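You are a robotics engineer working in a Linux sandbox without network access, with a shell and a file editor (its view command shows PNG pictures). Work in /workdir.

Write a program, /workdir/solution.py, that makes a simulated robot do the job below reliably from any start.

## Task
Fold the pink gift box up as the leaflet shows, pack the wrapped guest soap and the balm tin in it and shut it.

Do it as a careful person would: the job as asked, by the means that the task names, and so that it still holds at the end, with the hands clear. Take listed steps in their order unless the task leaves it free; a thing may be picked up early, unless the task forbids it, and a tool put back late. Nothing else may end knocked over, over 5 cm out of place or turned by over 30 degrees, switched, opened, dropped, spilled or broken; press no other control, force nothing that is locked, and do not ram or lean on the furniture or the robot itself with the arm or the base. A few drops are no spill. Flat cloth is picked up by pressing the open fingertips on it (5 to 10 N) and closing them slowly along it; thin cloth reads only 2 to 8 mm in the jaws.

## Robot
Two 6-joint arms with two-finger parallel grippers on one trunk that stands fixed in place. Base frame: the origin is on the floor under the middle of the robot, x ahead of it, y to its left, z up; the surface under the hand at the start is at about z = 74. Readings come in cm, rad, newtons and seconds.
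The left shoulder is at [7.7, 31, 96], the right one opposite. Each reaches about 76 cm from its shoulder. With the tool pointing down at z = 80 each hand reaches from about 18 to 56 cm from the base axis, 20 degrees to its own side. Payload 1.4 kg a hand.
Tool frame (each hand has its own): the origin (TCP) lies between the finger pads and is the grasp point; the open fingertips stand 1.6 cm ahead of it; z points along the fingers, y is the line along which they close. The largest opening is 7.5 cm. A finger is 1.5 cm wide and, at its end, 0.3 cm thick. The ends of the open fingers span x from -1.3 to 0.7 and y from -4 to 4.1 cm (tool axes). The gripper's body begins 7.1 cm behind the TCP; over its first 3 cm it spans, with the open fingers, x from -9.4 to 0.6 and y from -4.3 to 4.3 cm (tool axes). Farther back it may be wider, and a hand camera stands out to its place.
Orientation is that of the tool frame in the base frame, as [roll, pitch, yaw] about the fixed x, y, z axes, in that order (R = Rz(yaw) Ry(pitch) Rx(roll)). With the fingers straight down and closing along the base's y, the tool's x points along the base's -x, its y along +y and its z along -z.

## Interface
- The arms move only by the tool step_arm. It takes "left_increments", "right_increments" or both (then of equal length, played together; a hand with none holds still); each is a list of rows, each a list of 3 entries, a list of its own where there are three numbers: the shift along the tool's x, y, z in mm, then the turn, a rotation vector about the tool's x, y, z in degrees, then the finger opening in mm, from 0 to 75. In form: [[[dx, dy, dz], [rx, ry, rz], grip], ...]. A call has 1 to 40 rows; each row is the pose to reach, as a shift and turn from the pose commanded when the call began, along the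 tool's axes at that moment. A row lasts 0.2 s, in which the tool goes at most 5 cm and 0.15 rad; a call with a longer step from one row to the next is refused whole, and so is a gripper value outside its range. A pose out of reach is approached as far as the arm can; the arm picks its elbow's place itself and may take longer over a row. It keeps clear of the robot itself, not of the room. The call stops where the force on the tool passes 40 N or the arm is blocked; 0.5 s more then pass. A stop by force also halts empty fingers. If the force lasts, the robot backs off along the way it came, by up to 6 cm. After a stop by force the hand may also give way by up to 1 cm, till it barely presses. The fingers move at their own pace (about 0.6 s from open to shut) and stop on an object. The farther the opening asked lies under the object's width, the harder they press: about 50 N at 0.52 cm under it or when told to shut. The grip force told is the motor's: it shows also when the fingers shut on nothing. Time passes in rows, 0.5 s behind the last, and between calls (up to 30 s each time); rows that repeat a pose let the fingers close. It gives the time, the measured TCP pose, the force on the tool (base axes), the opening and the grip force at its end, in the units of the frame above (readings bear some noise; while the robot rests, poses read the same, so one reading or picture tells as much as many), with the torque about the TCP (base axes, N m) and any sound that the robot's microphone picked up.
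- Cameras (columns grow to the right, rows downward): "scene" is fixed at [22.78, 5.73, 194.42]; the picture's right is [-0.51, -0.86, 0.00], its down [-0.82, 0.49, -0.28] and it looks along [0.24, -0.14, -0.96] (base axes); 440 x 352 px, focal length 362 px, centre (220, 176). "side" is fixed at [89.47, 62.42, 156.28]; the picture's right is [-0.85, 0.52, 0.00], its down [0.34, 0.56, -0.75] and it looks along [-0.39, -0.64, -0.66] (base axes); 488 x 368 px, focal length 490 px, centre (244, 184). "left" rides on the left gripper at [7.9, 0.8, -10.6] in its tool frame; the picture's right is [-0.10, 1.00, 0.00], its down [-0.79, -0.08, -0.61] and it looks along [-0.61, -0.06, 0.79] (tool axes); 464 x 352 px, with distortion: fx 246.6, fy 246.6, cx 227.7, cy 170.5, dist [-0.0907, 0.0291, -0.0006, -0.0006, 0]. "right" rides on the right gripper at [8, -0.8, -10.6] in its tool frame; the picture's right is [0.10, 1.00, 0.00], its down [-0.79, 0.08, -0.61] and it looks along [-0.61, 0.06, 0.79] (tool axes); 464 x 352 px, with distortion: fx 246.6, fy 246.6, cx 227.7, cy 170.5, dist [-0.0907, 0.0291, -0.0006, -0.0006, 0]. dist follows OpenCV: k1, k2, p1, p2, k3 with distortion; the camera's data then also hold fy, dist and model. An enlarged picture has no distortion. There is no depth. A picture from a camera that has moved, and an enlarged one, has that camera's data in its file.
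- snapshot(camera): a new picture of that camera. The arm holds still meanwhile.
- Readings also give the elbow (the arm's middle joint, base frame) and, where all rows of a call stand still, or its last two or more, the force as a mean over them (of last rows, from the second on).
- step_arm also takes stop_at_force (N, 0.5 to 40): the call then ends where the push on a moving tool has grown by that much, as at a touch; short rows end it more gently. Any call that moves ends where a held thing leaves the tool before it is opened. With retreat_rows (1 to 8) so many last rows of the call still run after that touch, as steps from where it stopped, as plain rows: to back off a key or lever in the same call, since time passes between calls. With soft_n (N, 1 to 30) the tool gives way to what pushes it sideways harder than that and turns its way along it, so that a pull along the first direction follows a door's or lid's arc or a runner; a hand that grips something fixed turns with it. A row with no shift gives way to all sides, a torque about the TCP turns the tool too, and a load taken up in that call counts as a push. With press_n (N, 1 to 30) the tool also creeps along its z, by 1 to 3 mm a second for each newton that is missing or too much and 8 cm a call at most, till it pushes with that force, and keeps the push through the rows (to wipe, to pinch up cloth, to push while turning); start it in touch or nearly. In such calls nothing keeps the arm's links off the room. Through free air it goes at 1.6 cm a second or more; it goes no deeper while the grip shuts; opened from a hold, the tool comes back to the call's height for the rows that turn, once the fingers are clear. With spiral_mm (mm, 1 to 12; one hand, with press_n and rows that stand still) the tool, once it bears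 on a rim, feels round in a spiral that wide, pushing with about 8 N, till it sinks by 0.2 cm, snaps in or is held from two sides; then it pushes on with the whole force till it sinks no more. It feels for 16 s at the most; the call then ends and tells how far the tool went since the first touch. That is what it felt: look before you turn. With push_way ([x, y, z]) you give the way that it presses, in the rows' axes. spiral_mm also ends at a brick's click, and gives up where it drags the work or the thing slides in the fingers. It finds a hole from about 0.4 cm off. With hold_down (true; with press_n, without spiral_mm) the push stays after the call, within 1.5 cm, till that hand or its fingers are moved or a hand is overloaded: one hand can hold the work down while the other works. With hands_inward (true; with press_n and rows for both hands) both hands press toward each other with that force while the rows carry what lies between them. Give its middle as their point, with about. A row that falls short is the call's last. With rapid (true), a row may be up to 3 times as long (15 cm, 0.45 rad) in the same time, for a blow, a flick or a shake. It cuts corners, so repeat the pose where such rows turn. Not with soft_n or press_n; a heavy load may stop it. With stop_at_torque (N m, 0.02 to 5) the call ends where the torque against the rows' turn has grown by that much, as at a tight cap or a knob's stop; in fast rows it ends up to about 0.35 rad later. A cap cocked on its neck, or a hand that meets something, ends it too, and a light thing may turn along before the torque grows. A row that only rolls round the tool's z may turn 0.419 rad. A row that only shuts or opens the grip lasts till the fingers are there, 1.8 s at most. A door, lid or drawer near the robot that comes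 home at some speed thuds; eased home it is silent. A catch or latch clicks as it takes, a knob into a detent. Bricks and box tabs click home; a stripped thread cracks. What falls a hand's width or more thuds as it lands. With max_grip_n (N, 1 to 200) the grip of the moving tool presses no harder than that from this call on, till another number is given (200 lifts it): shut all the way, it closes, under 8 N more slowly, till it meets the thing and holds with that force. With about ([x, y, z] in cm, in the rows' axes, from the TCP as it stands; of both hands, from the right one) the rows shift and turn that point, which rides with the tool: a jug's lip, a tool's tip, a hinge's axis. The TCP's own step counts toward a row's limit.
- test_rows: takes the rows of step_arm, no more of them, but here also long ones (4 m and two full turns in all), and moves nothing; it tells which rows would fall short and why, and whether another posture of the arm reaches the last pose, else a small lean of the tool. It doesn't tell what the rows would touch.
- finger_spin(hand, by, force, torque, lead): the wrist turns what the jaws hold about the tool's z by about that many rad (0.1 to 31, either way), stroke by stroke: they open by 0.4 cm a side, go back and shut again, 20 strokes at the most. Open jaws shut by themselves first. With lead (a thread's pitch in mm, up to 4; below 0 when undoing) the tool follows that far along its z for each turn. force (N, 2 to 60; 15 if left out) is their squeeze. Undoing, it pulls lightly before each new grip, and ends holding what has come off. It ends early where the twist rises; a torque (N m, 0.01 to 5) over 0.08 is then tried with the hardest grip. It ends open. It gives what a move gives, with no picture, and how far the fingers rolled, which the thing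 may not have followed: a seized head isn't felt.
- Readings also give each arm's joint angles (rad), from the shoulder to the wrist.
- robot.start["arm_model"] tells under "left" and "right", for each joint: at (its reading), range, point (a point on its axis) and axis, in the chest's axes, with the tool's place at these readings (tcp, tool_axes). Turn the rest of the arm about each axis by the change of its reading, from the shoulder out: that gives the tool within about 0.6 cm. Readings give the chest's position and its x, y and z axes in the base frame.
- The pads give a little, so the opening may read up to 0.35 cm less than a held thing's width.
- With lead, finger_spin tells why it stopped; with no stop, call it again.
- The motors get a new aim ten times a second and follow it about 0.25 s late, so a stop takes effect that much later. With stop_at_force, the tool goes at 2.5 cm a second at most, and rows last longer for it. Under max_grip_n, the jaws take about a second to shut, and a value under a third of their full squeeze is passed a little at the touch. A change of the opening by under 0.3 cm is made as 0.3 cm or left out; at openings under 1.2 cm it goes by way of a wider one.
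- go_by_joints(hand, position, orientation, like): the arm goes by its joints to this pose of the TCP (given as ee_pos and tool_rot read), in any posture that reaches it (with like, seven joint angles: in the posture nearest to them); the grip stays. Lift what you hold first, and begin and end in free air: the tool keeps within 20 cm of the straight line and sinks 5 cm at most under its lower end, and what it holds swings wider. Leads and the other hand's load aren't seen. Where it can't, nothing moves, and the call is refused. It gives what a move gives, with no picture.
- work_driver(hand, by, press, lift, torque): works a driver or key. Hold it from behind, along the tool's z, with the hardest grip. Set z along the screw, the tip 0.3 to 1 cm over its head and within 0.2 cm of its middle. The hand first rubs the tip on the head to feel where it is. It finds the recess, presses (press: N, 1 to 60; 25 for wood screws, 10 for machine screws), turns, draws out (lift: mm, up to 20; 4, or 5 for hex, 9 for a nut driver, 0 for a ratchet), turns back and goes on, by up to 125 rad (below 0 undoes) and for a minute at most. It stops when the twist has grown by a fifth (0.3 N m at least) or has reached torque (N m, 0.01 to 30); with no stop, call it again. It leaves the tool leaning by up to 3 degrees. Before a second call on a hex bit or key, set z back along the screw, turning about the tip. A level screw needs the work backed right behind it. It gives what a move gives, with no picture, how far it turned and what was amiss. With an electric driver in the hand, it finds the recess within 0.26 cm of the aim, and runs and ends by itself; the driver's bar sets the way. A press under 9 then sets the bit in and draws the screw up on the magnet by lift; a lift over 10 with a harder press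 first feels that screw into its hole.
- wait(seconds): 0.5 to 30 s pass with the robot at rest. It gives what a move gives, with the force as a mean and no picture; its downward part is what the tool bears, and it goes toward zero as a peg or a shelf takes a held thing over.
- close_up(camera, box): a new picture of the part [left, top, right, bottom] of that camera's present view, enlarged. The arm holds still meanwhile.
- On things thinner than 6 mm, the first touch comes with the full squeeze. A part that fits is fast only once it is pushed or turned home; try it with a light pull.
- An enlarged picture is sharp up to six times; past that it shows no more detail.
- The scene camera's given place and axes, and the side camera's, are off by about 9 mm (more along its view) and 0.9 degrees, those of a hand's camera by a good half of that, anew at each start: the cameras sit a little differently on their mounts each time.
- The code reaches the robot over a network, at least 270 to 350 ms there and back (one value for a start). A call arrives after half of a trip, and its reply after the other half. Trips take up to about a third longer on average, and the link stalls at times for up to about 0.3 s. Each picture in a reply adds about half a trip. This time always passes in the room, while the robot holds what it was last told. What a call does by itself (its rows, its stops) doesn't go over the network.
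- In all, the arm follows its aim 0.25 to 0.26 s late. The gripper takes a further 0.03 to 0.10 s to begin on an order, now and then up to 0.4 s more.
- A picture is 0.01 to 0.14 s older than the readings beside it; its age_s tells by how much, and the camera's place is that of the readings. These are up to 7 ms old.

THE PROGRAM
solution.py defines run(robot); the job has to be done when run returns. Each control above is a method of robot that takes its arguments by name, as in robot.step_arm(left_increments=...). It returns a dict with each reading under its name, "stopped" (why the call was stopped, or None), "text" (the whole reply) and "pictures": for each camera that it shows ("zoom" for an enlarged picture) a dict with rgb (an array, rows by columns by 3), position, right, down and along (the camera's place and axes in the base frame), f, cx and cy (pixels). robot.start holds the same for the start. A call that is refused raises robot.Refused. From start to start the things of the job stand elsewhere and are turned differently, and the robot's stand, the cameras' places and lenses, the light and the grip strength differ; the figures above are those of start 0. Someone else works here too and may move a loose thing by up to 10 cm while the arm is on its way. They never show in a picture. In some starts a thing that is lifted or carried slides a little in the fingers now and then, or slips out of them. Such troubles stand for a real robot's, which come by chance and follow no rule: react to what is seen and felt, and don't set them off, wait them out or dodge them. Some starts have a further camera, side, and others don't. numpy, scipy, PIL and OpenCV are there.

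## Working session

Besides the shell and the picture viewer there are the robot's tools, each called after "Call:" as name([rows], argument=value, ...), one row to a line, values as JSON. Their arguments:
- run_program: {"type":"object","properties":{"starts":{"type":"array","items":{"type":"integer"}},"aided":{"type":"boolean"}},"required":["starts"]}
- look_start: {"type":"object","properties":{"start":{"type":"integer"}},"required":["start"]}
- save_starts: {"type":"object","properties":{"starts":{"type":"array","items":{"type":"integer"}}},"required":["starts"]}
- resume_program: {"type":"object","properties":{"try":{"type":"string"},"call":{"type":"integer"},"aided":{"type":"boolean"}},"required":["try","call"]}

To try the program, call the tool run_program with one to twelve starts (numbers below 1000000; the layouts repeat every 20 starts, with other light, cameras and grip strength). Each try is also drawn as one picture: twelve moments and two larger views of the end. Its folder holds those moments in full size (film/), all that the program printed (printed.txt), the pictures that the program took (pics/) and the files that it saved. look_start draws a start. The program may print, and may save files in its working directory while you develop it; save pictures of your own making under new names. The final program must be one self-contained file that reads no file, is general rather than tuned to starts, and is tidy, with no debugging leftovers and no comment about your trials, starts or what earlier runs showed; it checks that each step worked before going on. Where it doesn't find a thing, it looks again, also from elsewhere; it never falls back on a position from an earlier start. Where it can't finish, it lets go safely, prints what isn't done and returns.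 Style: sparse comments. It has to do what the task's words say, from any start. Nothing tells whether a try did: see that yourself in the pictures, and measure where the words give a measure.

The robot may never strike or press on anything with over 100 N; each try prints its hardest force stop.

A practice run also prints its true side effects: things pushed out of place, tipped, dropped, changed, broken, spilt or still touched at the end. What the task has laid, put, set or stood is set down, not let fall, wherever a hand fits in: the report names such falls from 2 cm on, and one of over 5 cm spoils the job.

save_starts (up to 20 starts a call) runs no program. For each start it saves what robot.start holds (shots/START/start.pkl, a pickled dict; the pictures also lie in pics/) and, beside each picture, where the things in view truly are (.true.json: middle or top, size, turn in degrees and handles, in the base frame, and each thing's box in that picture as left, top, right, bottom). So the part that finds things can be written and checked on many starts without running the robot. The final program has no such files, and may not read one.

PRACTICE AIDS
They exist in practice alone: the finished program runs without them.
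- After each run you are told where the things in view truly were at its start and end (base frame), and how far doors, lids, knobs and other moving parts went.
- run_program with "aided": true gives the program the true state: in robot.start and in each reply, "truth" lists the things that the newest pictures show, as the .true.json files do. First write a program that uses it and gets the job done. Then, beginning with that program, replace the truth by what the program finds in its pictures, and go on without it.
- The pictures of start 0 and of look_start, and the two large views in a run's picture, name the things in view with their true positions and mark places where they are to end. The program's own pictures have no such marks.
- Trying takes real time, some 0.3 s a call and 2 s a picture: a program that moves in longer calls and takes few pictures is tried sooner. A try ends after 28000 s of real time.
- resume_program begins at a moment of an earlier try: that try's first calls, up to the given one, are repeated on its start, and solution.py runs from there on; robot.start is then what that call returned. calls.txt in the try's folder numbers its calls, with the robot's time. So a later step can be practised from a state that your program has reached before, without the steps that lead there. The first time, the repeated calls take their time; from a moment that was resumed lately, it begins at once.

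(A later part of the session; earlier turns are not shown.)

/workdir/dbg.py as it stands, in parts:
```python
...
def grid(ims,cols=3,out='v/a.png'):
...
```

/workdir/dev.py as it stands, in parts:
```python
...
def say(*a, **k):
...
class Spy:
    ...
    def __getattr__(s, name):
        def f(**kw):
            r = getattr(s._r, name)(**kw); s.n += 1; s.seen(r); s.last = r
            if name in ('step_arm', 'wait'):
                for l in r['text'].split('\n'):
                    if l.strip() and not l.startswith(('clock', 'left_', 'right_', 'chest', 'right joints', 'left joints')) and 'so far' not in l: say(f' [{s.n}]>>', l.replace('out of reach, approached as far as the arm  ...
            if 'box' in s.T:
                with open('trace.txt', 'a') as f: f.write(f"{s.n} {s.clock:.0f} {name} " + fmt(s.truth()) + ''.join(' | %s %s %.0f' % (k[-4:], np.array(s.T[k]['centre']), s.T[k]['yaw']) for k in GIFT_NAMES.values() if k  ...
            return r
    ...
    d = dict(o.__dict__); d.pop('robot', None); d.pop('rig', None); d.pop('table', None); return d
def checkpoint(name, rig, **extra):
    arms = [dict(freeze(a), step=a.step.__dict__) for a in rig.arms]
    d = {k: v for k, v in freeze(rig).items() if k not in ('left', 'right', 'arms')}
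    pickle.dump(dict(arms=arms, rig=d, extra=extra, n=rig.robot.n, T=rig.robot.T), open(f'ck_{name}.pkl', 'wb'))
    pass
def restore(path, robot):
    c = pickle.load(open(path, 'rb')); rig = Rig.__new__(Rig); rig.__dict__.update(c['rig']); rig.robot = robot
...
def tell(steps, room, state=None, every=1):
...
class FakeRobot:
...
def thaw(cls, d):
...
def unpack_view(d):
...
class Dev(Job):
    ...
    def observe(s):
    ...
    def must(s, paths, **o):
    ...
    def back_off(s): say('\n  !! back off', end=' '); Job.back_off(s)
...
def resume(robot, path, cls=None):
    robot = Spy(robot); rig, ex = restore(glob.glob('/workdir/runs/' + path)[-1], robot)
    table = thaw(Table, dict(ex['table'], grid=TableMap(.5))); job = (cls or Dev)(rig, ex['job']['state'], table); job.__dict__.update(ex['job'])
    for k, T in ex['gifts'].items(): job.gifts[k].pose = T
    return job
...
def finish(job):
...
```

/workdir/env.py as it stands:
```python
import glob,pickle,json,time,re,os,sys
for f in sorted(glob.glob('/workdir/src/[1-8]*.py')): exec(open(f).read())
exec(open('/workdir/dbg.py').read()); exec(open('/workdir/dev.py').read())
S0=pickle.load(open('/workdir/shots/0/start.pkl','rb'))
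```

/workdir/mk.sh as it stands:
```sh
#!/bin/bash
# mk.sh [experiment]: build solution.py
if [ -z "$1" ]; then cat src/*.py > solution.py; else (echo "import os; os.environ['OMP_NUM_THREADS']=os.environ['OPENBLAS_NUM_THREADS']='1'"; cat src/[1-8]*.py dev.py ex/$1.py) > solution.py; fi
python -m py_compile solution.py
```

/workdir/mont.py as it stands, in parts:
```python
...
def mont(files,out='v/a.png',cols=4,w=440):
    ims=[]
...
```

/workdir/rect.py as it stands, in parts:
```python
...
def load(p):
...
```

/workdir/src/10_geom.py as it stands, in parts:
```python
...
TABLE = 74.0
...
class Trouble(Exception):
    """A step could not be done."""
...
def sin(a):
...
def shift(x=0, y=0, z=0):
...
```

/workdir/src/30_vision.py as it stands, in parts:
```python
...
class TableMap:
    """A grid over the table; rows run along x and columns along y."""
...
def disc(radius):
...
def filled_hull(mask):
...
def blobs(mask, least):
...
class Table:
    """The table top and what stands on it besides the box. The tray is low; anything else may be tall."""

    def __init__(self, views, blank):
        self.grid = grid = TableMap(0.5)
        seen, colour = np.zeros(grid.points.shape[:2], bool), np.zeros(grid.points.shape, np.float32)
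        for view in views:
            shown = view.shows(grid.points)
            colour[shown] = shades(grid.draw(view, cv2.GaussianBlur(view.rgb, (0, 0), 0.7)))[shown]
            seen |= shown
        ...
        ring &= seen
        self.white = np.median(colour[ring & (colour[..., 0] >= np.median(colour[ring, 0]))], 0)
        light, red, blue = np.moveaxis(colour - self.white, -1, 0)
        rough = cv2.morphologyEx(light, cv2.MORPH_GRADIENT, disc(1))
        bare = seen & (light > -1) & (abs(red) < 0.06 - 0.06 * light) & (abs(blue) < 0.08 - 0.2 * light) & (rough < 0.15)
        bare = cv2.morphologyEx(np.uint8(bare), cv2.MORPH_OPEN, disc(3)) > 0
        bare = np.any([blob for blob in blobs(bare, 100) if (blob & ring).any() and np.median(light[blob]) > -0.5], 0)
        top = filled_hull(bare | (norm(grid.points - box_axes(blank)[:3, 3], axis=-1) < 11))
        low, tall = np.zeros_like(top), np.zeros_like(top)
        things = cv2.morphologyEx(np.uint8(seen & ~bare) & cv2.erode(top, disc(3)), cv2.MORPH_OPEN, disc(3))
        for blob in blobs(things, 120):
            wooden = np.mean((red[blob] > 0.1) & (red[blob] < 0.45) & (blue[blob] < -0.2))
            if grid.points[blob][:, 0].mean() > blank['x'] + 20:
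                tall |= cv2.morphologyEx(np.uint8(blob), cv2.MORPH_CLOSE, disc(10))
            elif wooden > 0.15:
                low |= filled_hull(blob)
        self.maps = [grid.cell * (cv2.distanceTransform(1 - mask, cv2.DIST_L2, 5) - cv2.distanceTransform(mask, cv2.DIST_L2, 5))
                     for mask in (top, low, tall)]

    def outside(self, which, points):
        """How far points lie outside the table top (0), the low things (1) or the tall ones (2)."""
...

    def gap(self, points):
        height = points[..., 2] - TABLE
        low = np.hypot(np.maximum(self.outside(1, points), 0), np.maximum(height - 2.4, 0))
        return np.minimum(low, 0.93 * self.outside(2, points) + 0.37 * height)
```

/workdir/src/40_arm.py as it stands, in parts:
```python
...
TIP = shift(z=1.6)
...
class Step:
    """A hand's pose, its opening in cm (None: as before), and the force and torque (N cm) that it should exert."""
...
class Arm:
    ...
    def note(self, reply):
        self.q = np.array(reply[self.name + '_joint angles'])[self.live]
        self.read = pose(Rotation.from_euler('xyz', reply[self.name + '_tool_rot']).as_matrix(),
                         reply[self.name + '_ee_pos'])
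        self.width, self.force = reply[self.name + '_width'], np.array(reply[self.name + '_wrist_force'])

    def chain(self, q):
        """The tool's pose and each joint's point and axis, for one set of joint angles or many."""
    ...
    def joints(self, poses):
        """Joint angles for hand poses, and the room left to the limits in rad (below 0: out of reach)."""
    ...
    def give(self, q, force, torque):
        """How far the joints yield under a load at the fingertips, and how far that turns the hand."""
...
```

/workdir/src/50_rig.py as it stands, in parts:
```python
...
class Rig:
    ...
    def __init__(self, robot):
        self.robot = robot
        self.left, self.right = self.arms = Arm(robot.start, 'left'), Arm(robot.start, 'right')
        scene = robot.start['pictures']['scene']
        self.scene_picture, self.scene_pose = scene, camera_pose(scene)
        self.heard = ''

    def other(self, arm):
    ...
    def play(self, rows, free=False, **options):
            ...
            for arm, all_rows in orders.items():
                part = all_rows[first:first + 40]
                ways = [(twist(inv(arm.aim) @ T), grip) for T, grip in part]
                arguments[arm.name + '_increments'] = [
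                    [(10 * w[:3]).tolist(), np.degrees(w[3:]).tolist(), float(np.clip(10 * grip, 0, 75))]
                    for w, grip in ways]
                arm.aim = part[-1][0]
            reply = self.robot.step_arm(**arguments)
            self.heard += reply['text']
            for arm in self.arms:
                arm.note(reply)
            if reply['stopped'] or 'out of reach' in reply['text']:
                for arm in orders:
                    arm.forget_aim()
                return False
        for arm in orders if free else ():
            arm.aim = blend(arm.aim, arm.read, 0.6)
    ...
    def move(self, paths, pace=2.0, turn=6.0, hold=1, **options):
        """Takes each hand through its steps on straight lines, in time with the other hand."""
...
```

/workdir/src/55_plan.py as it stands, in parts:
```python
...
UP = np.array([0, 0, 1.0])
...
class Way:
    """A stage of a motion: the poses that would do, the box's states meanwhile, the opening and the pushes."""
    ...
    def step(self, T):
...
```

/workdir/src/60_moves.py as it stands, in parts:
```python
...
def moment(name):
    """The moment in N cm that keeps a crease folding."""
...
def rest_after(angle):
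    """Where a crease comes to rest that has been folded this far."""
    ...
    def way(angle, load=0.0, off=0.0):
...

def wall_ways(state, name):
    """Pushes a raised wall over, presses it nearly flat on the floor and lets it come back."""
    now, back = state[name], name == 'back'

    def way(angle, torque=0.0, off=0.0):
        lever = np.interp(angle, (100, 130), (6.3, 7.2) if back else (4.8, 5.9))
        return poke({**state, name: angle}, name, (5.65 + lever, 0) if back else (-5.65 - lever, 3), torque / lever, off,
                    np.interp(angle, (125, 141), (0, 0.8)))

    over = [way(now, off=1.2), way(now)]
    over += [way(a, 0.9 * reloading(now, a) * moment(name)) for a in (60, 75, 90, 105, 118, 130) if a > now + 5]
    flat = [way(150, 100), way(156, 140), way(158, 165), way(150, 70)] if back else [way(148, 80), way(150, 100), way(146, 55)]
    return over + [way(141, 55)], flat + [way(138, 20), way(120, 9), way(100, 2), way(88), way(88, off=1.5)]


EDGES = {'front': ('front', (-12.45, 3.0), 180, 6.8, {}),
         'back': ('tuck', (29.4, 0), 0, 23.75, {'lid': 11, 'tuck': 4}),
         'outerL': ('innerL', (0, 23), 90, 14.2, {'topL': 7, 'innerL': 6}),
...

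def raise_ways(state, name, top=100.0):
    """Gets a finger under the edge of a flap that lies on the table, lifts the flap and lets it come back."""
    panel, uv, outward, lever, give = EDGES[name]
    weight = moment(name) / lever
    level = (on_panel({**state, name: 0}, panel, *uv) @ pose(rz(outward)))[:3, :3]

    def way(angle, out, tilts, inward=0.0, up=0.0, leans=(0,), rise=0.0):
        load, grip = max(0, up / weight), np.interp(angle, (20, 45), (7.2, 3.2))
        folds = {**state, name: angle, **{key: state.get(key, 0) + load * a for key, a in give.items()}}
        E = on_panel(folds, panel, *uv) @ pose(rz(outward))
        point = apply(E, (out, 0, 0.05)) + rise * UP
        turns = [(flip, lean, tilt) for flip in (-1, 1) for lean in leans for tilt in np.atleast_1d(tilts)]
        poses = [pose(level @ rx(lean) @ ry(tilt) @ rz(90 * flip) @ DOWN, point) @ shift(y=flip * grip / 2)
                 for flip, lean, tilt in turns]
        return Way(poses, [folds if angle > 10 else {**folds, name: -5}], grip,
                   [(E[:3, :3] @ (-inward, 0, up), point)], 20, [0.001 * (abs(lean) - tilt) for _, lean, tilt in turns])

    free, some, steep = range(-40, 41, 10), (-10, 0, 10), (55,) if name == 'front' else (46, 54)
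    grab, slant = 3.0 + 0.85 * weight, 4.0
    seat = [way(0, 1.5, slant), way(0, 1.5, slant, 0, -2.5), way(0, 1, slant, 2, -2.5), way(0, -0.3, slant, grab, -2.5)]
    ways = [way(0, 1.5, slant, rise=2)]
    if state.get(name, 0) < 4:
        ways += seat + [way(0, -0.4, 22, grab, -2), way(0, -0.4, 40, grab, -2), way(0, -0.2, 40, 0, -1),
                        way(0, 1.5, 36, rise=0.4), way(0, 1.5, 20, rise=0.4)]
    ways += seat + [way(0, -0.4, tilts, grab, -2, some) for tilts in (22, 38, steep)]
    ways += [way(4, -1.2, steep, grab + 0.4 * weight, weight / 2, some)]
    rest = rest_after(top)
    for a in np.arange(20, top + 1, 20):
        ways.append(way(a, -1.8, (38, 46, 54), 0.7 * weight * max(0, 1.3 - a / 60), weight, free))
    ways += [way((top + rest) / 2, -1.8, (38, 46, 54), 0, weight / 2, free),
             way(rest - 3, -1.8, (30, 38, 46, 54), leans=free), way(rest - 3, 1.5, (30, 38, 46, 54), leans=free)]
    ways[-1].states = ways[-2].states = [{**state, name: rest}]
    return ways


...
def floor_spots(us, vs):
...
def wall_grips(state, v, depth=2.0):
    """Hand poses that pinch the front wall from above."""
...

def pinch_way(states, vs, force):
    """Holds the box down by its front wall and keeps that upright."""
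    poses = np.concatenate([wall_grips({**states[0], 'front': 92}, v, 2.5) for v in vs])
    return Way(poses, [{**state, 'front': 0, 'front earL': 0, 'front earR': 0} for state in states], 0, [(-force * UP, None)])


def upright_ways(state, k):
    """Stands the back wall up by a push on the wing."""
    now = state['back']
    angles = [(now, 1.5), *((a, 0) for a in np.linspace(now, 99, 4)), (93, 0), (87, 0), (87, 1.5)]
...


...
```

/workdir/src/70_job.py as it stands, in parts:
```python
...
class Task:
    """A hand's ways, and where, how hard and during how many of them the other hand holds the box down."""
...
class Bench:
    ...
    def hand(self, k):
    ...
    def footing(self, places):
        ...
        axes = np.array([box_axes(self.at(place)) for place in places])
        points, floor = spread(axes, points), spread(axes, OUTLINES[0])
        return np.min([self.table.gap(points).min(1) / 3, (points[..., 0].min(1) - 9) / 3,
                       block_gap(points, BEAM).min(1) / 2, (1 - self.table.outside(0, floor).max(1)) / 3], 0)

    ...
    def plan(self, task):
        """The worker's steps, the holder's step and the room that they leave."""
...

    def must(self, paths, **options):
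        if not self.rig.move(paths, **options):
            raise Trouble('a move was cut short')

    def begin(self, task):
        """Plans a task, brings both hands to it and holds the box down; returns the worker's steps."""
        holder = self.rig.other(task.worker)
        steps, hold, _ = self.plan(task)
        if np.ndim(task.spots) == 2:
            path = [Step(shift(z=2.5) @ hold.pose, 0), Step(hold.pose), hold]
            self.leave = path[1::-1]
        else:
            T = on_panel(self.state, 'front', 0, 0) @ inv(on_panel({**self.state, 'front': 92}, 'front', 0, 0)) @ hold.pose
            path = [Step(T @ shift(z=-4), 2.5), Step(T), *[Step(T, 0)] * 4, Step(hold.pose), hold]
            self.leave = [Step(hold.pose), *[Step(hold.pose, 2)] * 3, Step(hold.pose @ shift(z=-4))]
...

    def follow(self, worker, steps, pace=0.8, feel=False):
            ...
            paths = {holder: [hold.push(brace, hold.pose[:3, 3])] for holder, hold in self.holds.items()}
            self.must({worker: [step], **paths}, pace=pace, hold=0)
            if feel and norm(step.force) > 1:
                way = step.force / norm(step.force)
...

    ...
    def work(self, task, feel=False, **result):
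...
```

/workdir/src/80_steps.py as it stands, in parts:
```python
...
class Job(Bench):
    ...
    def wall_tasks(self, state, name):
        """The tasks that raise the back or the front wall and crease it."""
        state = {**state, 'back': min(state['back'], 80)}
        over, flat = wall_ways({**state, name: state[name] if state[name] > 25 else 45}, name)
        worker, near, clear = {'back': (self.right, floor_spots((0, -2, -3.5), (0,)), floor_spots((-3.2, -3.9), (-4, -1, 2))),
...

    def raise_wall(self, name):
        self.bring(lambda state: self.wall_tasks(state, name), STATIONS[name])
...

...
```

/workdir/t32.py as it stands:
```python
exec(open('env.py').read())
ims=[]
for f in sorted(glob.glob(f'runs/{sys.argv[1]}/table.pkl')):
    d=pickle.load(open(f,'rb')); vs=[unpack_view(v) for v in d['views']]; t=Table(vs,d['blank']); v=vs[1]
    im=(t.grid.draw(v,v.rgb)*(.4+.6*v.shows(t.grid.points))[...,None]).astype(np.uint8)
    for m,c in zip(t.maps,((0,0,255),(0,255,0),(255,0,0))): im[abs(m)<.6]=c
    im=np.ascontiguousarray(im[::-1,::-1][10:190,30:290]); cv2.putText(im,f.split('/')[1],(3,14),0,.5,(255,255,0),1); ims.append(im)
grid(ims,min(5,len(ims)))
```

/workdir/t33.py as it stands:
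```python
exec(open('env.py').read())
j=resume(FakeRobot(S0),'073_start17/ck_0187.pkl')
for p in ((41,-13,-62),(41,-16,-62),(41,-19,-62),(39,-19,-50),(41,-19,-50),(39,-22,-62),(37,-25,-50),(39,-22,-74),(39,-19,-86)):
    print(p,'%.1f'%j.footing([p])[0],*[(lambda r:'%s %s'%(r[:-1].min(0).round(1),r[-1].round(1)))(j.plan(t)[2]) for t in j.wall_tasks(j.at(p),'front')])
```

```bash
cd /workdir && python - <<'E'
s=open('src/60_moves.py').read()
s=s.replace("""def wall_ways(state, name):""","""def wall_ways(state, name, v):""").replace("(5.65 + lever, 0) if back else (-5.65 - lever, 3), torque","((5.65 + lever) * (1 if back else -1), v), torque")
s=s.replace("""EDGES = {'front': ('front', (-12.45, 3.0), 180, 6.8, {}),
         'back': ('tuck', (29.4, 0), 0, 23.75, {'lid': 11, 'tuck': 4}),""","""EDGES = {'front': ('front', (-12.45, 0), 180, 6.8, {}),
         'back': ('tuck', (29.4, 0), 0, 23.75, {'lid': 11, 'tuck': 4}),""")
s=s.replace("def raise_ways(state, name, top=100.0):","def raise_ways(state, name, v=0.0, top=100.0):").replace("""    weight = moment(name) / lever
""","""    uv, weight = np.add(uv, (0, v)), moment(name) / lever
""")
a=s.index('def pinch_way'); b=s.index('def upright_ways')
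s=s[:a]+'''def pinch_way(states, vs, force):
    """Holds the box down by its front wall and keeps that upright."""
    poses = np.concatenate([wall_grips({**states[0], 'front': 92}, v, 2.5) for v in vs])
    return Way(poses, [{**state, 'front': 92} for state in states], 2.5, [(-force * UP, None)])


'''+s[b:]
open('src/60_moves.py','w').write(s)
s=open('src/70_job.py').read()
s=s.replace("""            path = [Step(T @ shift(z=-4), 2.5), Step(T), *""","""            hold.grip = 0
            path = [Step(T @ shift(z=-4), 2.5), Step(T), *""")
s=s.replace("""        if not self.rig.move(paths, **options):
            raise Trouble('a move was cut short')
""","""        if not self.rig.move(paths, **options):
            raise Trouble('a move was cut short')
""")
s=s.replace("""            self.must({worker: [step], **paths}, pace=pace, hold=0)
""","""            self.must({worker: [step], **paths}, pace=pace, hold=0)
""")
s=s.replace("""    def must(self, paths, **options):
        if not self.rig.move(paths, **options):
            raise Trouble('a move was cut short')
""","""    def must(self, paths, **options):
        \"\"\"Moves the hands; card that slips out from between the fingers is no reason to stop.\"\"\"
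        for _ in range(3):
            if self.rig.move(paths, **options):
                return
            if 'left the tool' not in self.rig.stopped or 'max_grip_n' in options:
                break
            paths = {arm: path[-1:] for arm, path in paths.items()}
        raise Trouble('a move was cut short')
""")
open('src/70_job.py','w').write(s)
s=open('src/50_rig.py').read()
s=s.replace("self.heard += reply['text']","self.heard, self.stopped = self.heard + reply['text'], reply['stopped'] or ''").replace("        self.heard = ''\n","        self.heard = self.stopped = ''\n")
open('src/50_rig.py','w').write(s)
s=open('src/80_steps.py').read()
a=s.index("        over, flat = wall_ways({**state"); b=s.index('    def raise_wall')
s=s[:a]+'''        k = 1 if state['yaw'] < 0 else -1
        worker, v, near, clear = {
            'back': (self.right, 0, floor_spots((0, -2, -3.5), (0,)), floor_spots((-3.2, -3.9), (-4, -1, 2))),
            'front': (self.hand(k), 2.5 * k, floor_spots((-2, 0, 2.5), (-2 * k,)), floor_spots((1, 2.5), (-3 * k,)))}[name]
        over, flat = wall_ways({**state, name: state[name] if state[name] > 25 else 45}, name, 1.2 * v)
        return [Task(worker, raise_ways(state, name, v), near), Task(worker, over + flat, clear, len(over), 13)][int(state[name] > 25):]

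'''+s[b:]
open('src/80_steps.py','w').write(s)
s=open('dev.py').read()
s=s.replace("            if 'box' in s.T:\n","""            if name == 'step_arm':
                os.makedirs('p', exist_ok=True)
                for c, p in r['pictures'].items(): cv2.imwrite(f'p/{s.n:04d}_{c}.jpg', p['rgb'][..., ::-1])
            if 'box' in s.T:\n""")
open('dev.py','w').write(s)
s=open('t33.py').read()
s=s.replace("((41,-13,-62),(41,-16,-62),(41,-19,-62),(39,-19,-50),(41,-19,-50),(39,-22,-62),(37,-25,-50),(39,-22,-74),(39,-19,-86))","((35,-19,-62),(33,-16,-62),(35,-17,-75),(37,-20,75),(37,-20,90),(37,-20,100),(37,-26,90),(37,-26,105),(40,-20,60),(40,-14,62),(37,-14,80),(43,-25,30))")
open('t33.py','w').write(s)
E
python t33.py
```

```text
(35, -19, -62) -0.7 [1.6 0.8 0.9 1. ] [0.3 0.2 0.5 0.2] [1.4 1.2 1.4 1. ] [1.9 0.5 0.3 0.3]
(33, -16, -62) -0.6 [ 1.2 -0.4  1.2  0.5] [ 0.6  1.6  1.4 -0.5] [1.3 0.8 1.6 0.7] [ 1.1  1.4  1.9 -0.5]
(35, -17, -75) -0.8 [1.8 1.7 0.9 1. ] [ 0.9 -0.   0.2  0.1] [1.7 1.8 1.4 1.2] [ 1.  -0.2  0.2  0.4]
(37, -20, 75) 0.5 [2.  2.3 2.  1. ] [ 0.5  1.   0.  -0.1] [1.9 2.6 2.  1.2] [ 0.6  0.7 -0.2 -0.2]
(37, -20, 90) 0.6 [1.3 4.  2.  1. ] [0.7 0.7 0.1 0.4] [1.3 4.2 2.  1.2] [0.4 0.4 0.1 0.2]
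(37, -20, 100) 0.5 [1.  4.4 2.  0.8] [0.3 0.6 0.3 0.8] [1.2 4.1 1.8 1.1] [ 0.5  0.4 -0.   0.2]
(37, -26, 90) 0.4 [1.  3.5 2.  0.8] [ 0.1  0.   1.  -0.3] [1.8 3.3 2.  0.9] [ 0.6  0.3 -0.2  0.1]
(37, -26, 105) 0.8 [-0.4  3.8  1.2  0.5] [ 0.   3.4  1.7 -0.8] [0.8 3.6 2.  1.3] [ 0.2  2.8  1.  -0.6]
(40, -20, 60) 0.2 [2.  1.8 2.  1. ] [0.4 3.  0.4 0.1] [1.9 2.2 2.  1.1] [ 0.4  1.4 -0.1  0.3]
(40, -14, 62) -0.3 [2.1 2.  2.  1. ] [0.8 2.8 0.3 0.1] [2.1 2.3 2.  1.1] [ 1.5  2.8  0.4 -0.2]
(37, -14, 80) 0.8 [1.9 2.8 2.  1. ] [-0.   0.8  0.1  0.2] [1.8 2.8 2.  1.1] [1.  0.2 0.2 0.1]
(43, -25, 30) -0.4 [1.5 1.3 2.  1. ] [-0.5  3.4 -0.1 -0.3] [2.  2.1 2.  0.9] [ 0.3  3.9 -0.   0.3]
```

```bash
cd /workdir && python - <<'E'
s=open('src/30_vision.py').read()
a=s.index("        low, tall = np.zeros_like(top)"); b=s.index("        self.maps = [")
s=s[:a]+'''        things = cv2.morphologyEx(np.uint8(seen & ~bare) & cv2.erode(top, disc(3)), cv2.MORPH_OPEN, disc(3))
        coloured = cv2.morphologyEx(np.uint8((red > 0.1) & (blue < -0.15 + 0.1 * light)) & things, cv2.MORPH_OPEN, disc(1))
        low, tall = np.zeros_like(top), np.zeros_like(top)
        for blob in blobs(cv2.morphologyEx(coloured, cv2.MORPH_CLOSE, disc(3)), 150):
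            low |= filled_hull(blob)
        for blob in blobs(cv2.morphologyEx(things & (1 - cv2.dilate(low, disc(4))), cv2.MORPH_OPEN, disc(3)), 120):
            if grid.points[blob][:, 0].mean() > blank['x'] + 20:
                tall |= cv2.dilate(filled_hull(blob), disc(1))
'''+s[b:]
s=s.replace("The tray is low; anything else may be tall.","The tray and cloth lie low; anything pale may be tall.")
a=s.index("    def gap(self, points):")
s=s[:a]+'''    def gap(self, points, slack=0.0):
        """The room between points and the things on the table; the low ones count as smaller by the slack."""
        height, beside = points[..., 2] - TABLE, self.outside(1, points) + slack
        low = np.where(height < 2.4, beside, np.hypot(np.maximum(beside, 0), height - 2.4))
        return np.minimum(low, 0.93 * self.outside(2, points) + 0.37 * height)


'''
open('src/30_vision.py','w').write(s)
s=open('src/70_job.py').read()
s=s.replace("self.table.gap(points).min(1) / 3","self.table.gap(points, 1.0).min(1) / 3")
open('src/70_job.py','w').write(s)
s=open('dev.py').read()
s=s.replace("""open(f'ck_{name}.pkl', 'wb'))
""","""open(f'ck_{name}.pkl', 'wb'))
    open(f'ck_{name}.key', 'w').write(ck_key(rig.robot.last))
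""")
s=s.replace("def checkpoint(","def ck_key(r): return ' '.join('%.2f' % v for v in [*r['left_joint angles'], *r['right_joint angles']])\ndef checkpoint(")
s+='''def auto_resume(robot, run='*', cls=None):
    q = np.array([*robot.start['left_joint angles'], *robot.start['right_joint angles']])
    fs = sorted(glob.glob(f'/workdir/runs/{run}/ck_*.key'))[::-1]; f = min(fs, key=lambda f: round(abs(np.array(open(f).read().split(), float) - q).max(), 2))
    say('resumed', f); return resume(robot, f[len('/workdir/runs/'):-3] + 'pkl', cls)
'''
s=s.replace("""    table = thaw(Table, dict(ex['table'], grid=TableMap(.5)));""","""    rig.stopped = ''; table = thaw(Table, dict(ex['table'], grid=TableMap(.5)));""")
open('dev.py','w').write(s)
import pickle,glob,numpy as np
for f in glob.glob('runs/073*/ck_*.pkl'):
    c=pickle.load(open(f,'rb')); v=[]
    for a in c['arms']:
        q=np.zeros(7); q[a['live']]=a['q']; v+=list(q)
    open(f[:-3]+'key','w').write(' '.join('%.2f'%x for x in v))
E
cat > ex/go.py <<'E'
def run(robot): finish(auto_resume(robot))
E
cat > ex/e33.py <<'E'
def run(robot):
    job=auto_resume(robot)
    if job.state['front']<20:
        job.tag='raise_wall front'
        try: job.work(job.wall_tasks(job.state,'front')[0],front=45)
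        except Trouble: job.back_off()
        job.observe()
    else: finish(job)
E
./mk.sh e33; python t32.py '073*'
```

```text
(no output)
```

View /workdir/v/a.png

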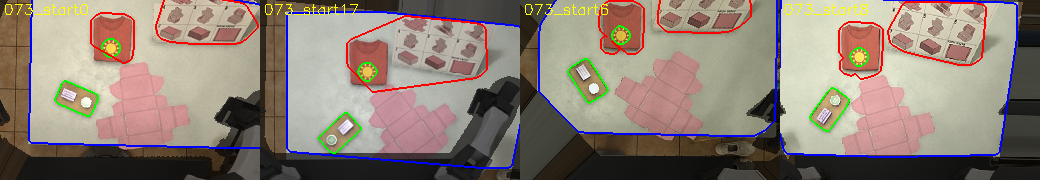

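Call:
resume_program(try="073_start17", call=202, aided=true)

```text
start 17: the program crashed; ended at 540 s after 33 calls; force stops 0; side effects: none; picture: runs/074_start17/film.png
truly, at the start (base frame, cm): pink gift box middle [27.7, -22.4, 74.1], turned -54.0 degrees; wrapped guest soap middle [33.1, 11.9, 75.4], turned 133.0 degrees; pink gift box inside top [28.0, -22.1, 74.3], turned -54.0 degrees; balm tin middle [26.7, 18.8, 75.3], turned 133.0 degrees; bamboo tray middle [30.2, 15.0, 74.6], turned 133.0 degrees; pink gift box left lid wing middle [36.2, -3.6, 74.1], turned to 0.0 degrees (shut 90.0, open 0.0); pink gift box left back ear middle [28.5, -8.2, 74.1], turned to 0.0 degrees (shut 90.0, open 0.0); pink gift box right outer wall middle [34.9, -32.3, 74.1], turned to -0.0 degrees (shut 90.0, open 0.0); pink gift box front wall middle [20.4, -27.7, 74.1], turned to 0.0 degrees (shut 90.0, open 0.0); pink gift box right front ear middle [27.0, -36.5, 74.1], turned to -0.0 degrees (shut 90.0, open 0.0); pink gift box back wall middle [35.0, -17.1, 74.1], turned to -0.0 degrees (shut 90.0, open 0.0); pink gift box right wall top middle [37.1, -35.3, 74.1], turned to 0.0 degrees (shut 90.0, open 0.0); pink gift box right back ear middle [41.4, -26.0, 74.1], turned to 0.0 degrees (shut 90.0, open 0.0); pink gift box left inner wall middle [16.2, -6.5, 74.1], turned to 0.0 degrees (shut 90.0, open 0.0); pink gift box left wall top middle [18.3, -9.5, 74.1], turned to 0.0 degrees (shut 90.0, open 0.0); pink gift box right inner wall middle [39.3, -38.3, 74.1], turned to 0.0 degrees (shut 90.0, open 0.0)
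truly, at the end (base frame, cm): pink gift box middle [39.3, -25.2, 74.1], turned -153.0 degrees; wrapped guest soap middle [33.1, 11.9, 75.4], turned 133.0 degrees; pink gift box inside top [39.5, -25.5, 74.3], turned -153.0 degrees; balm tin middle [26.7, 18.8, 75.3], turned 133.0 degrees; pink gift box right lid wing middle [33.9, -37.1, 86.2], turned to 0.1 degrees (shut 90.0, open 0.0); pink gift box tuck flap middle [43.7, -33.7, 94.6], turned to 1.3 degrees (shut 90.0, open 0.0); pink gift box lid middle [43.0, -32.4, 86.2], turned to 2.6 degrees (shut 90.0, open 0.0); pink gift box right back ear middle [32.7, -36.4, 77.2], turned to -12.9 degrees (shut 90.0, open 0.0); pink gift box right inner wall middle [21.8, -34.2, 74.2], turned to 0.0 degrees (shut 90.0, open 0.0); pink gift box right wall top middle [25.1, -32.5, 74.2], turned to 0.1 degrees (shut 90.0, open 0.0); pink gift box right outer wall middle [28.4, -30.8, 74.2], turned to 0.0 degrees (shut 90.0, open 0.0); pink gift box right front ear middle [25.4, -22.3, 74.5], turned to 0.1 degrees (shut 90.0, open 0.0); pink gift box back wall middle [42.2, -30.9, 77.5], turned to 77.1 degrees (shut 90.0, open 0.0); pink gift box left lid wing middle [52.1, -27.7, 86.2], turned to 0.2 degrees (shut 90.0, open 0.0); pink gift box front wall middle [35.1, -17.2, 74.5], turned to 6.0 degrees (shut 90.0, open 0.0); bamboo tray middle [30.2, 15.0, 74.6], turned 133.0 degrees
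truly, parts that move: pink gift box left lid wing turns from 90 (shut) to 0 (open) degrees: 0 at the start, 0 to 0.3 on the way, 0.2 at the end; pink gift box left back ear turns from 90 (shut) to 0 (open) degrees: 0 at the start, -31.2 to 0.3 on the way, -12.9 at the end; pink gift box right outer wall turns from 90 (shut) to 0 (open) degrees: -0 at the start, -0 to 0.1 on the way, 0 at the end; pink gift box front wall turns from 90 (shut) to 0 (open) degrees: 0 at the start, 0 to 16.8 on the way, 6 at the end; pink gift box right front ear turns from 90 (shut) to 0 (open) degrees: -0 at the start, -0 to 0.1 on the way, 0.1 at the end; pink gift box back wall turns from 90 (shut) to 0 (open) degrees: -0 at the start, -0 to 148.6 on the way, 77.1 at the end; pink gift box right wall top turns from 90 (shut) to 0 (open) degrees: 0 at the start, 0 to 0.1 on the way, 0.1 at the end; pink gift box right back ear turns from 90 (shut) to 0 (open) degrees: 0 at the start, -31.2 to 0.1 on the way, -12.9 at the end
Traceback (most recent call last):
  File "solution.py", line 2011, in run
    job.observe()
    ~~~~~~~~~~~^^
  File "solution.py", line 1950, in observe
    say('\n  =>', diff(truth, s.seen), f'[n{r.n} t{r.clock:.0f}]'); s.state = s.seen = new; s.ck()
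                                                                                            ~~~~^^
  File "solution.py", line 1985, in ck
    checkpoint(f'{s.rig.robot.n:04d}', s.rig, job=d, gifts={k: g.pose for k, g in s.gifts.items()}, table=dict(maps=s.table.maps, white=s.table.white))
    ~~~~~~~~~~^^^^^^^^^^^^^^^^^^^^^^^^^^^^^^^^^^^^^^^^^^^^^^^^^^^^^^^^^^^^^^^^^^^^^^^^^^^^^^^^^^^^^^^^^^^^^^^^^^^^^^^^^^^^^^^^^^^^^^^^^^^^^^^^^^^^^^^^^
  File "solution.py", line 1912, in checkpoint
    open(f'ck_{name}.key', 'w').write(ck_key(rig.robot.last))
                                      ~~~~~~^^^^^^^^^^^^^^^^
  File "solution.py", line 1907, in ck_key
    def ck_key(r): return ' '.join('%.2f' % v for v in [*r['left_joint angles'], *r['right_joint angles']])
                                                         ~^^^^^^^^^^^^^^^^^^^^^
KeyError: 'left_joint angles'
```

Call:
resume_program(try="073_start0", call=426, aided=true)

```text
start 0: the program crashed; ended at 938 s after 0 calls; force stops 0; side effects: none; picture: runs/075_start0/film.png
truly, at the start (base frame, cm): pink gift box middle [34.4, -16.0, 74.1], turned -79.0 degrees; wrapped guest soap middle [47.0, 21.3, 75.4], turned -112.0 degrees; pink gift box inside top [34.8, -15.9, 74.3], turned -79.0 degrees; balm tin middle [43.5, 12.5, 75.3], turned -112.0 degrees; pink gift box back wall middle [43.3, -14.3, 74.1], turned to -0.0 degrees (shut 90.0, open 0.0); pink gift box front wall middle [25.5, -17.7, 74.1], turned to 0.0 degrees (shut 90.0, open 0.0); pink gift box right outer wall middle [36.7, -28.0, 74.1], turned to -0.0 degrees (shut 90.0, open 0.0); pink gift box right back ear middle [45.2, -25.1, 74.1], turned to 0.0 degrees (shut 90.0, open 0.0); pink gift box left outer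 wall middle [32.1, -3.9, 74.1], turned to -0.0 degrees (shut 90.0, open 0.0); pink gift box left back ear middle [41.1, -3.5, 74.1], turned to 0.0 degrees (shut 90.0, open 0.0); pink gift box right front ear middle [27.7, -28.5, 74.1], turned to -0.0 degrees (shut 90.0, open 0.0); pink gift box right wall top middle [37.4, -31.7, 74.1], turned to 0.0 degrees (shut 90.0, open 0.0); pink gift box left front ear middle [23.6, -6.8, 74.1], turned to -0.0 degrees (shut 90.0, open 0.0); pink gift box lid middle [52.0, -12.6, 74.1], turned to -0.0 degrees (shut 90.0, open 0.0); pink gift box left wall top middle [31.4, -0.3, 74.1], turned to 0.0 degrees (shut 90.0, open 0.0); pink gift box right inner wall middle [38.1, -35.3, 74.1], turned to 0.0 degrees (shut 90.0, open 0.0)
truly, at the end (base frame, cm): pink gift box middle [37.2, -26.2, 74.1], turned -88.0 degrees; wrapped guest soap middle [47.0, 21.3, 75.4], turned -112.0 degrees; pink gift box inside top [37.6, -26.2, 74.3], turned -88.0 degrees; balm tin middle [43.5, 12.5, 75.3], turned -112.0 degrees; pink gift box left inner wall middle [36.7, -9.9, 82.0], turned to 1.4 degrees (shut 90.0, open 0.0); pink gift box tuck flap middle [50.9, -25.8, 93.4], turned to 1.0 degrees (shut 90.0, open 0.0); pink gift box right front ear middle [34.0, -34.8, 77.7], turned to 88.7 degrees (shut 90.0, open 0.0); pink gift box right lid wing middle [47.9, -36.1, 85.5], turned to 0.1 degrees (shut 90.0, open 0.0); pink gift box front wall middle [31.2, -26.4, 77.5], turned to 83.9 degrees (shut 90.0, open 0.0); pink gift box lid middle [47.6, -25.9, 85.5], turned to -0.1 degrees (shut 90.0, open 0.0); pink gift box left wall top middle [36.8, -12.3, 79.2], turned to 3.2 degrees (shut 90.0, open 0.0); pink gift box left lid wing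 middle [47.3, -15.6, 85.5], turned to 0.2 degrees (shut 90.0, open 0.0); pink gift box right back ear middle [42.1, -34.8, 78.1], turned to 82.9 degrees (shut 90.0, open 0.0); pink gift box left front ear middle [33.5, -17.6, 77.7], turned to 84.9 degrees (shut 90.0, open 0.0); pink gift box right outer wall middle [37.6, -38.4, 74.2], turned to 0.0 degrees (shut 90.0, open 0.0); pink gift box back wall middle [44.2, -26.0, 77.3], turned to 67.3 degrees (shut 90.0, open 0.0)
truly, parts that move: pink gift box back wall turns from 90 (shut) to 0 (open) degrees: -0 at the start, -0 to 150.6 on the way, 67.3 at the end; pink gift box front wall turns from 90 (shut) to 0 (open) degrees: 0 at the start, 0 to 143.5 on the way, 83.9 at the end; pink gift box right outer wall turns from 90 (shut) to 0 (open) degrees: -0 at the start, -0 to 0.5 on the way, 0 at the end; pink gift box right back ear turns from 90 (shut) to 0 (open) degrees: 0 at the start, -38.2 to 158.8 on the way, 82.9 at the end; pink gift box left outer wall turns from 90 (shut) to 0 (open) degrees: -0 at the start, -0 to 90.8 on the way, 45 at the end; pink gift box left back ear turns from 90 (shut) to 0 (open) degrees: 0 at the start, -38.2 to 159.5 on the way, 82.8 at the end; pink gift box right front ear turns from 90 (shut) to 0 (open) degrees: -0 at the start, -15.3 to 169.9 on the way, 88.7 at the end; pink gift box right wall top turns from 90 (shut) to 0 (open) degrees: 0 at the start, -0.1 to 0.5 on the way, 0.2 at the end
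Traceback (most recent call last):
  File "solution.py", line 2006, in run
    job=auto_resume(robot)
  File "solution.py", line 2003, in auto_resume
    fs = sorted(glob.glob(f'/workdir/runs/{run}/ck_*.key'))[::-1]; f = min(fs, key=lambda f: round(abs(np.array(open(f).read().split(), float) - q).max(), 2))
                                                                       ~~~^^^^^^^^^^^^^^^^^^^^^^^^^^^^^^^^^^^^^^^^^^^^^^^^^^^^^^^^^^^^^^^^^^^^^^^^^^^^^^^^^^^^
  File "solution.py", line 2003, in <lambda>
    fs = sorted(glob.glob(f'/workdir/runs/{run}/ck_*.key'))[::-1]; f = min(fs, key=lambda f: round(abs(np.array(open(f).read().split(), float) - q).max(), 2))
                                                                                                       ~~~~~~~~~~~~~~~~~~~~~~~~~~~~~~~~~~~~~~~~^~~
ValueError: operands could not be broadcast together with shapes (0,) (14,)
```

```bash
cd /workdir && rm runs/074*/ck_* ; python - <<'E'
s=open('src/30_vision.py').read()
s=s.replace("""        coloured = cv2.morphologyEx(np.uint8((red > 0.1) & (blue < -0.15 + 0.1 * light)) & things, cv2.MORPH_OPEN, disc(1))
""","""        wood = cv2.morphologyEx(np.uint8((red > 0.1) & (blue < -0.15 + 0.1 * light)) & things, cv2.MORPH_OPEN, disc(1))
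        cloth = cv2.morphologyEx(np.uint8(red > 0.45) & things, cv2.MORPH_OPEN, disc(3))
""").replace("blobs(cv2.morphologyEx(coloured, cv2.MORPH_CLOSE, disc(3)), 150):","blobs(cv2.morphologyEx(wood, cv2.MORPH_CLOSE, disc(3)), 150) + blobs(cloth, 500):")
open('src/30_vision.py','w').write(s)
s=open('dev.py').read()
s=s.replace("ck_key(rig.robot.last)","ck_key(rig)").replace("def ck_key(r): return ' '.join('%.2f' % v for v in [*r['left_joint angles'], *r['right_joint angles']])","def ck_key(rig): return ' '.join('%.2f' % v for a in rig.arms for v in np.insert(a.q, 2, 0))")
open('dev.py','w').write(s)
E
cat > mock.py <<'E'
# kinematic dry run: python mock.py RUN/ck_x.pkl [ex]   (catches Python errors only)
exec(open('/workdir/env.py').read())
os.makedirs('/tmp/mock',exist_ok=True); os.chdir('/tmp/mock'); os.system('rm -rf /tmp/mock/*')
class Mock:
    Refused=Exception
    def __init__(s): s.start=S0; s.t=0
    def reply(s,**k):
        r=dict(clock=s.t,text='',stopped=None,pictures={**S0['pictures'],'zoom':S0['pictures']['scene']})
        for a in job.rig.arms:
            T=a.aim; q=a.joints(T@TIP)[0]; T=a.chain(q)[0]; g=a.step.grip
            if g==0 and 'pack' in job.tag: g=job.gifts[job.tag[5:]].size[1]
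            r.update({a.name+'_joint angles':np.insert(q,2,0),a.name+'_ee_pos':T[:3,3],a.name+'_tool_rot':Rotation.from_matrix(T[:3,:3]).as_euler('xyz'),a.name+'_width':g,a.name+'_wrist_force':[0,0,0]})
        if 'lock' in job.tag: r['text']='click click'
        return r
    def step_arm(s,**k): s.t+=1; r=s.reply(); r['pictures']={}; return r
    snapshot=close_up=wait=reply
class Dry(Dev):
    def true_state(s): return dict(s.state)
    def ck(s): ck_key(s.rig)
job=resume(Mock(),sys.argv[1],Dry)
finish(job); print(open('log.txt').read()[-int(sys.argv[2]) if len(sys.argv)>2 else -1500:])
E
python mock.py 073_start0/ck_0426.pkl 2500 2>&1 | cut -c1-200; python t32.py '073*'; cat > t34.py <<'E'
import sys,glob,cv2,numpy as np
from mont import mont
run=glob.glob(f'runs/{sys.argv[1]}*')[-1]; fs=[f for s in sys.argv[2].split(',') for f in sorted(glob.glob(f'{run}/p/{int(s[:-1]):04d}_{s[-1]}*'))]
mont(fs,cols=int(sys.argv[3]),w=int(sys.argv[4]))
E
cp v/a.png v/b.png; ls runs/074*/p | sed -n '20,60p' | tr '\n' ' '; python t34.py 074 224l,225l,226l,227l,225r,226r,227r,228r 4 330
```

```text
DONE Traceback (most recent call last):
  File "/workdir/mock.py", line 21, in <module>
    finish(job); print(open('log.txt').read()[-int(sys.argv[2]) if len(sys.argv)>2 else -1500:])
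    ~~~~~~^^^^^
  File "<string>", line 140, in finish
  File "<string>", line 69, in rest
  File "<string>", line 52, in go
  File "<string>", line 58, in play
  File "<string>", line 15, in f
  File "/workdir/mock.py", line 15, in step_arm
    def step_arm(s,**k): s.t+=1; r=s.reply(); r['pictures']={}; return r
                                   ~~~~~~~^^
  File "/workdir/mock.py", line 13, in reply
    if 'lock' in job.tag: r['text']='click click'
       ^^^^^^^^^^^^^^^^^
TypeError: argument of type 'NoneType' is not iterableTraceback (most recent call last):
  File "/workdir/t34.py", line 4, in <module>
    mont(fs,cols=int(sys.argv[3]),w=int(sys.argv[4]))
    ~~~~^^^^^^^^^^^^^^^^^^^^^^^^^^^^^^^^^^^^^^^^^^^^^
  File "/workdir/mont.py", line 10, in mont
    cv2.imwrite(out,np.vstack([np.hstack(ims[i:i+cols]) for i in range(0,len(ims),cols)]))
                    ~~~~~~~~~^^^^^^^^^^^^^^^^^^^^^^^^^^^^^^^^^^^^^^^^^^^^^^^^^^^^^^^^^^^^
    return _nx.concatenate(arrs, 0, dtype=dtype, casting=casting)
           ~~~~~~~~~~~~~~~^^^^^^^^^^^^^^^^^^^^^^^^^^^^^^^^^^^^^^^
ValueError: need at least one array to concatenate
```

View /workdir/v/a.png

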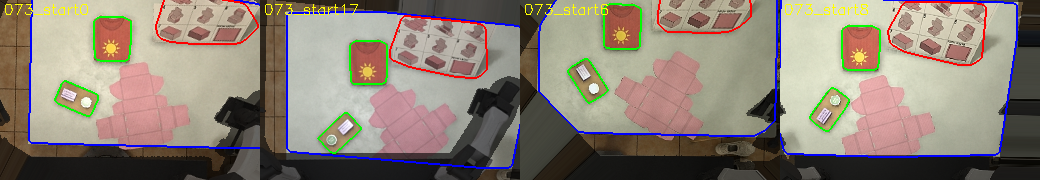

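```bash
cd /workdir && sed -i "s/if 'lock' in job.tag:/if 'lock' in (job.tag or ''):/; s/if g==0 and 'pack' in job.tag:/if g==0 and 'pack' in (job.tag or ''):/" mock.py; python - <<'E'
s=open('dev.py').read()
a=s.index("            if name == 'step_arm':\n                os.makedirs"); b=s.index("            if 'box' in s.T:")
open('dev.py','w').write(s[:a]+s[b:])
E
ls runs/074*/film runs/074*/p; cat runs/074*/log.txt; tail -12 runs/074*/calls.txt | tr '\n' ';'; cat > t35.py <<'E'
exec(open('env.py').read())
j=resume(FakeRobot(S0),sys.argv[1]); t=j.wall_tasks(j.state,'front')[0]; steps,hold,room=j.plan(t)
tell(steps[13:]+[hold],room[13:],j.state)
for s in steps[13:]:
    q=t.worker.joints(s.pose)[0]; print(np.round(s.force,1),'give %.2f'%t.worker.give(q,s.force,s.torque)[1],q.round(1),end='; ')
E
python t35.py 073_start17/ck_0202.pkl
```

```text
runs/074_start17/film:
00_0s.png
01_26s.png
02_45s.png
03_78s.png
04_110s.png
05_146s.png
06_179s.png
07_225s.png
08_287s.png
09_362s.png
10_438s.png
11_540s.png

runs/074_start17/p:
resumed /workdir/runs/073_start17/ck_0202.key
room [0.5 1.  2.  1. ] [0.6 0.8 0.6 0. ] 0 0 0 0 0 1 1 1 1 1 1 1 1 1 4 5 17  [227]>> stopped in row 4 (left hand): the arm was blocked (hand on something outside) 6 
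  !! back off 
  => front=6 x=37.3 y=-25.2 yaw=-62.3 [n235 t538]
224 520.1 s step_arm;225 521.6 s step_arm;226 522.8 s step_arm;227 524.9 s step_arm;228 526.7 s step_arm;229 529.6 s step_arm;230 532.5 s step_arm;231 535.3 s step_arm;232 538.4 s step_arm;233 538.7 s close_up;234 539.2 s snapshot;235 539.6 s snapshot;  p -8.6   2.5  0.3 az   -0 tilt  4 spin  -90 [0.5 2.  2.  2. ]
  p -8.7   2.5  1.4 az   -0 tilt 22 spin  -90 [1.9 1.8 2.  2. ]
  p -9.2   2.9  2.2 az  -13 tilt 39 spin -106 [2.  1.8 2.  2. ]
  p-10.0   3.0  3.0 az   -7 tilt 56 spin -102 [1.8 1.1 2.  1.5]
  p -9.2   3.0  3.3 az   -7 tilt 56 spin -102 [1.4 1.2 2.  1.9]
  p -7.5   2.5  4.0 az   -0 tilt 38 spin  -90 [1.7 1.4 2.  1. ]
  p -8.4   2.8  4.9 az   -7 tilt 55 spin -102 [1.8 1.3 2.  1.4]
  p -7.3   2.7  5.7 az   -7 tilt 55 spin -102 [1.8 1.5 2.  2. ]
  p -5.7   2.7  6.3 az   -7 tilt 55 spin -102 [1.8 1.8 2.  2. ]
  p -3.9   2.7  6.4 az   -7 tilt 55 spin -102 [1.7 2.  2.  2. ]
  p -6.2   2.7  6.2 az   -7 tilt 55 spin -102 [1.8 1.7 2.  2. ]
  p -8.3   2.7  4.9 az   -7 tilt 55 spin -102 [1.8 1.3 2.  2. ]
  p-10.7   2.7  7.2 az   -7 tilt 55 spin -102 [1.9 1.  2.  2. ]
  p  0.0  -2.0  0.3 az   94 tilt 48 spin   18 [0.6 0.8 0.6 0. ]
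[ 3.5 -5.6 -2.5] give 0.20 [0.9 1.2 0.8 1.1 1.6 1.5]; [ 3.5 -5.6 -2. ] give 0.19 [0.9 0.9 1.5 0.4 1.5 1.5]; [ 3.5 -5.6 -2. ] give 0.15 [ 0.8  0.8  1.9 -0.2  1.3  1.5]; [ 3.5 -5.6 -2. ] give 0.11 [ 0.8  0.8  2.2 -0.8  1.3  1.6]; [ 4.5 -7.2  1.5] give 0.24 [ 0.8  0.8  2.1 -0.7  1.3  1.6]; [ 2.2 -3.5  3. ] give 0.19 [ 0.9  0.8  1.8 -0.1  1.5  1.5]; [ 2.2 -3.6  2.1] give 0.15 [ 0.8  0.8  2.1 -0.6  1.3  1.6]; [ 2.2 -3.5  1.4] give 0.13 [ 0.9  0.8  2.  -0.6  1.3  1.6]; [ 2.2 -3.6  0.7] give 0.11 [ 0.9  0.8  2.  -0.5  1.3  1.6]; [ 2.2 -3.6 -0.7] give 0.07 [ 0.9  0.8  1.9 -0.5  1.3  1.6]; [ 1.1 -1.7  0.6] give 0.06 [ 0.9  0.8  2.  -0.5  1.3  1.6]; [0. 0. 0.] give 0.00 [ 0.8  0.8  2.1 -0.6  1.3  1.6]; [0. 0. 0.] give 0.00 [ 0.8  0.6  2.2 -0.6  1.3  1.6]; 
```

```bash
cd /workdir && python - <<'E'
s=open('src/60_moves.py').read()
a=s.index("    ways = [way(0, 1.5, slant, rise=2)]"); b=s.index("    ways += [way((top + rest) / 2")
s=s[:a]+'''    if lever * sin(state[name]) > 0.6:
        ways = [way(0, 2.5, steep, leans=some, rise=2)] + [way(0, out, steep, push, -1.5, some) for out, push in ((2, 0), (-0.4, 2.5))]
    else:
        ways = [way(0, 1.5, slant, rise=2), *seat, way(0, -0.4, 22, grab, -2), way(0, -0.4, 40, grab, -2), way(0, -0.2, 40, 0, -1),
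                way(0, 1.5, 36, rise=0.4), way(0, 1.5, 20, rise=0.4), *seat]
        ways += [way(0, -0.4, tilts, grab, -2, some) for tilts in (22, 38, steep)]
    ways += [way(4, -1.2, steep, grab + 0.4 * weight, weight / 2, some)]
    rest = rest_after(top)
    for a in np.arange(20, top + 1, 20):
        ways.append(way(a, -1.8, steep if a < 30 else (38, 46, 54), 0.7 * weight * max(0, 1.3 - a / 60), weight, free))
'''+s[b:]
open('src/60_moves.py','w').write(s)
s=open('dev.py').read()
s=s.replace("table = thaw(Table, dict(ex['table'], grid=TableMap(.5)));","d = pickle.load(open(sorted(glob.glob('/workdir/runs/*_' + path.split('/')[0].split('_')[-1] + '/table.pkl'))[-1], 'rb')); table = Table([unpack_view(v) for v in d['views']], d['blank']);")
s=s.replace(", table=dict(maps=s.table.maps, white=s.table.white))",")")
open('dev.py','w').write(s)
E
./mk.sh go; python mock.py 073_start17/ck_0187.pkl 3000 | grep -v '=>' | sed 's/\(\] [-0-9/ ]*\)$/]/' | cut -c1-150
```

```text
DONE None t=438 n=697 cpu=106 {}
y=-19.0 yaw=-86.0 [n197 t7]
room [ 0.4  1.6  2.  -0. ] [0.2 0.1 0.4 0.2]
# crease_wall front drag [ 37. -25. -62.]
room [0.8 1.6 2.  1.3] [1.1 0.7 1.3 0.8]
# fold_ear front earL carry [ 38. -21.   0.]
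room [2.1 1.2 1.3 0.7] [1.5 5.7 2.  1.1]
# fold_ear back earL room [1.5 1.8 1.1 0.7] [1.5 5.7 2.  1.1]
# fold_ear front earR room [2.5 1.4 2.  1.1] [0.9 2.9 1.7 0.8]
# fold_ear back earR room [1.9 2.1 1.4 0.7] [0.9 2.9 2.  0.8]
# raise_side outerL room [2.2 2.7 1.2 0.6] [1.1 3.2 0.9 0.5]
# roll_side innerL room [0.9 1.2 2.  0.2] [1.  3.9 1.3 0.6]
# lock_side topL  [452]>> click click  [453]>> click click  [454]>> click click  [455]>> click click  [456]>> click click  [457]>> click click  [458]>
# raise_side outerR room [1.2 2.4 2.  0.5] [0.7 1.6 0.4 0.5]
# roll_side innerR room [ 1.1  1.1  2.  -0.1] [1.1 3.5 1.2 1.6]
# lock_side topR  [527]>> click click  [528]>> click click  [529]>> click click  [530]>> click click  [531]>> click click  [532]>> click click  [533]>
# pack tin  gift [24.4 18.8 74.4] gift [24.4 18.8 74.4]
# pack soap  gift [30.8 11.9 74.4] gift [30.8 11.9 74.4]
# fold_wing wingL room [1.3 3.5 2.  1.1] [2.  3.7 1.3 0.6]
# fold_wing wingR room [1.2 2.3 2.  1.2] [0.6 3.5 1.8 0.3]
# lower_lid lid room [1.7 1.7 2.  1. ] [0.8 5.4 2.  2.1]
# crease_tuck tuck room [1.6 1.9 2.  1.2] [0.9 4.3 1.2 2.8]
# tuck_in tuck room [1.8 1.5 2.  2.1] [0.8 5.4 1.5 3.2]
```

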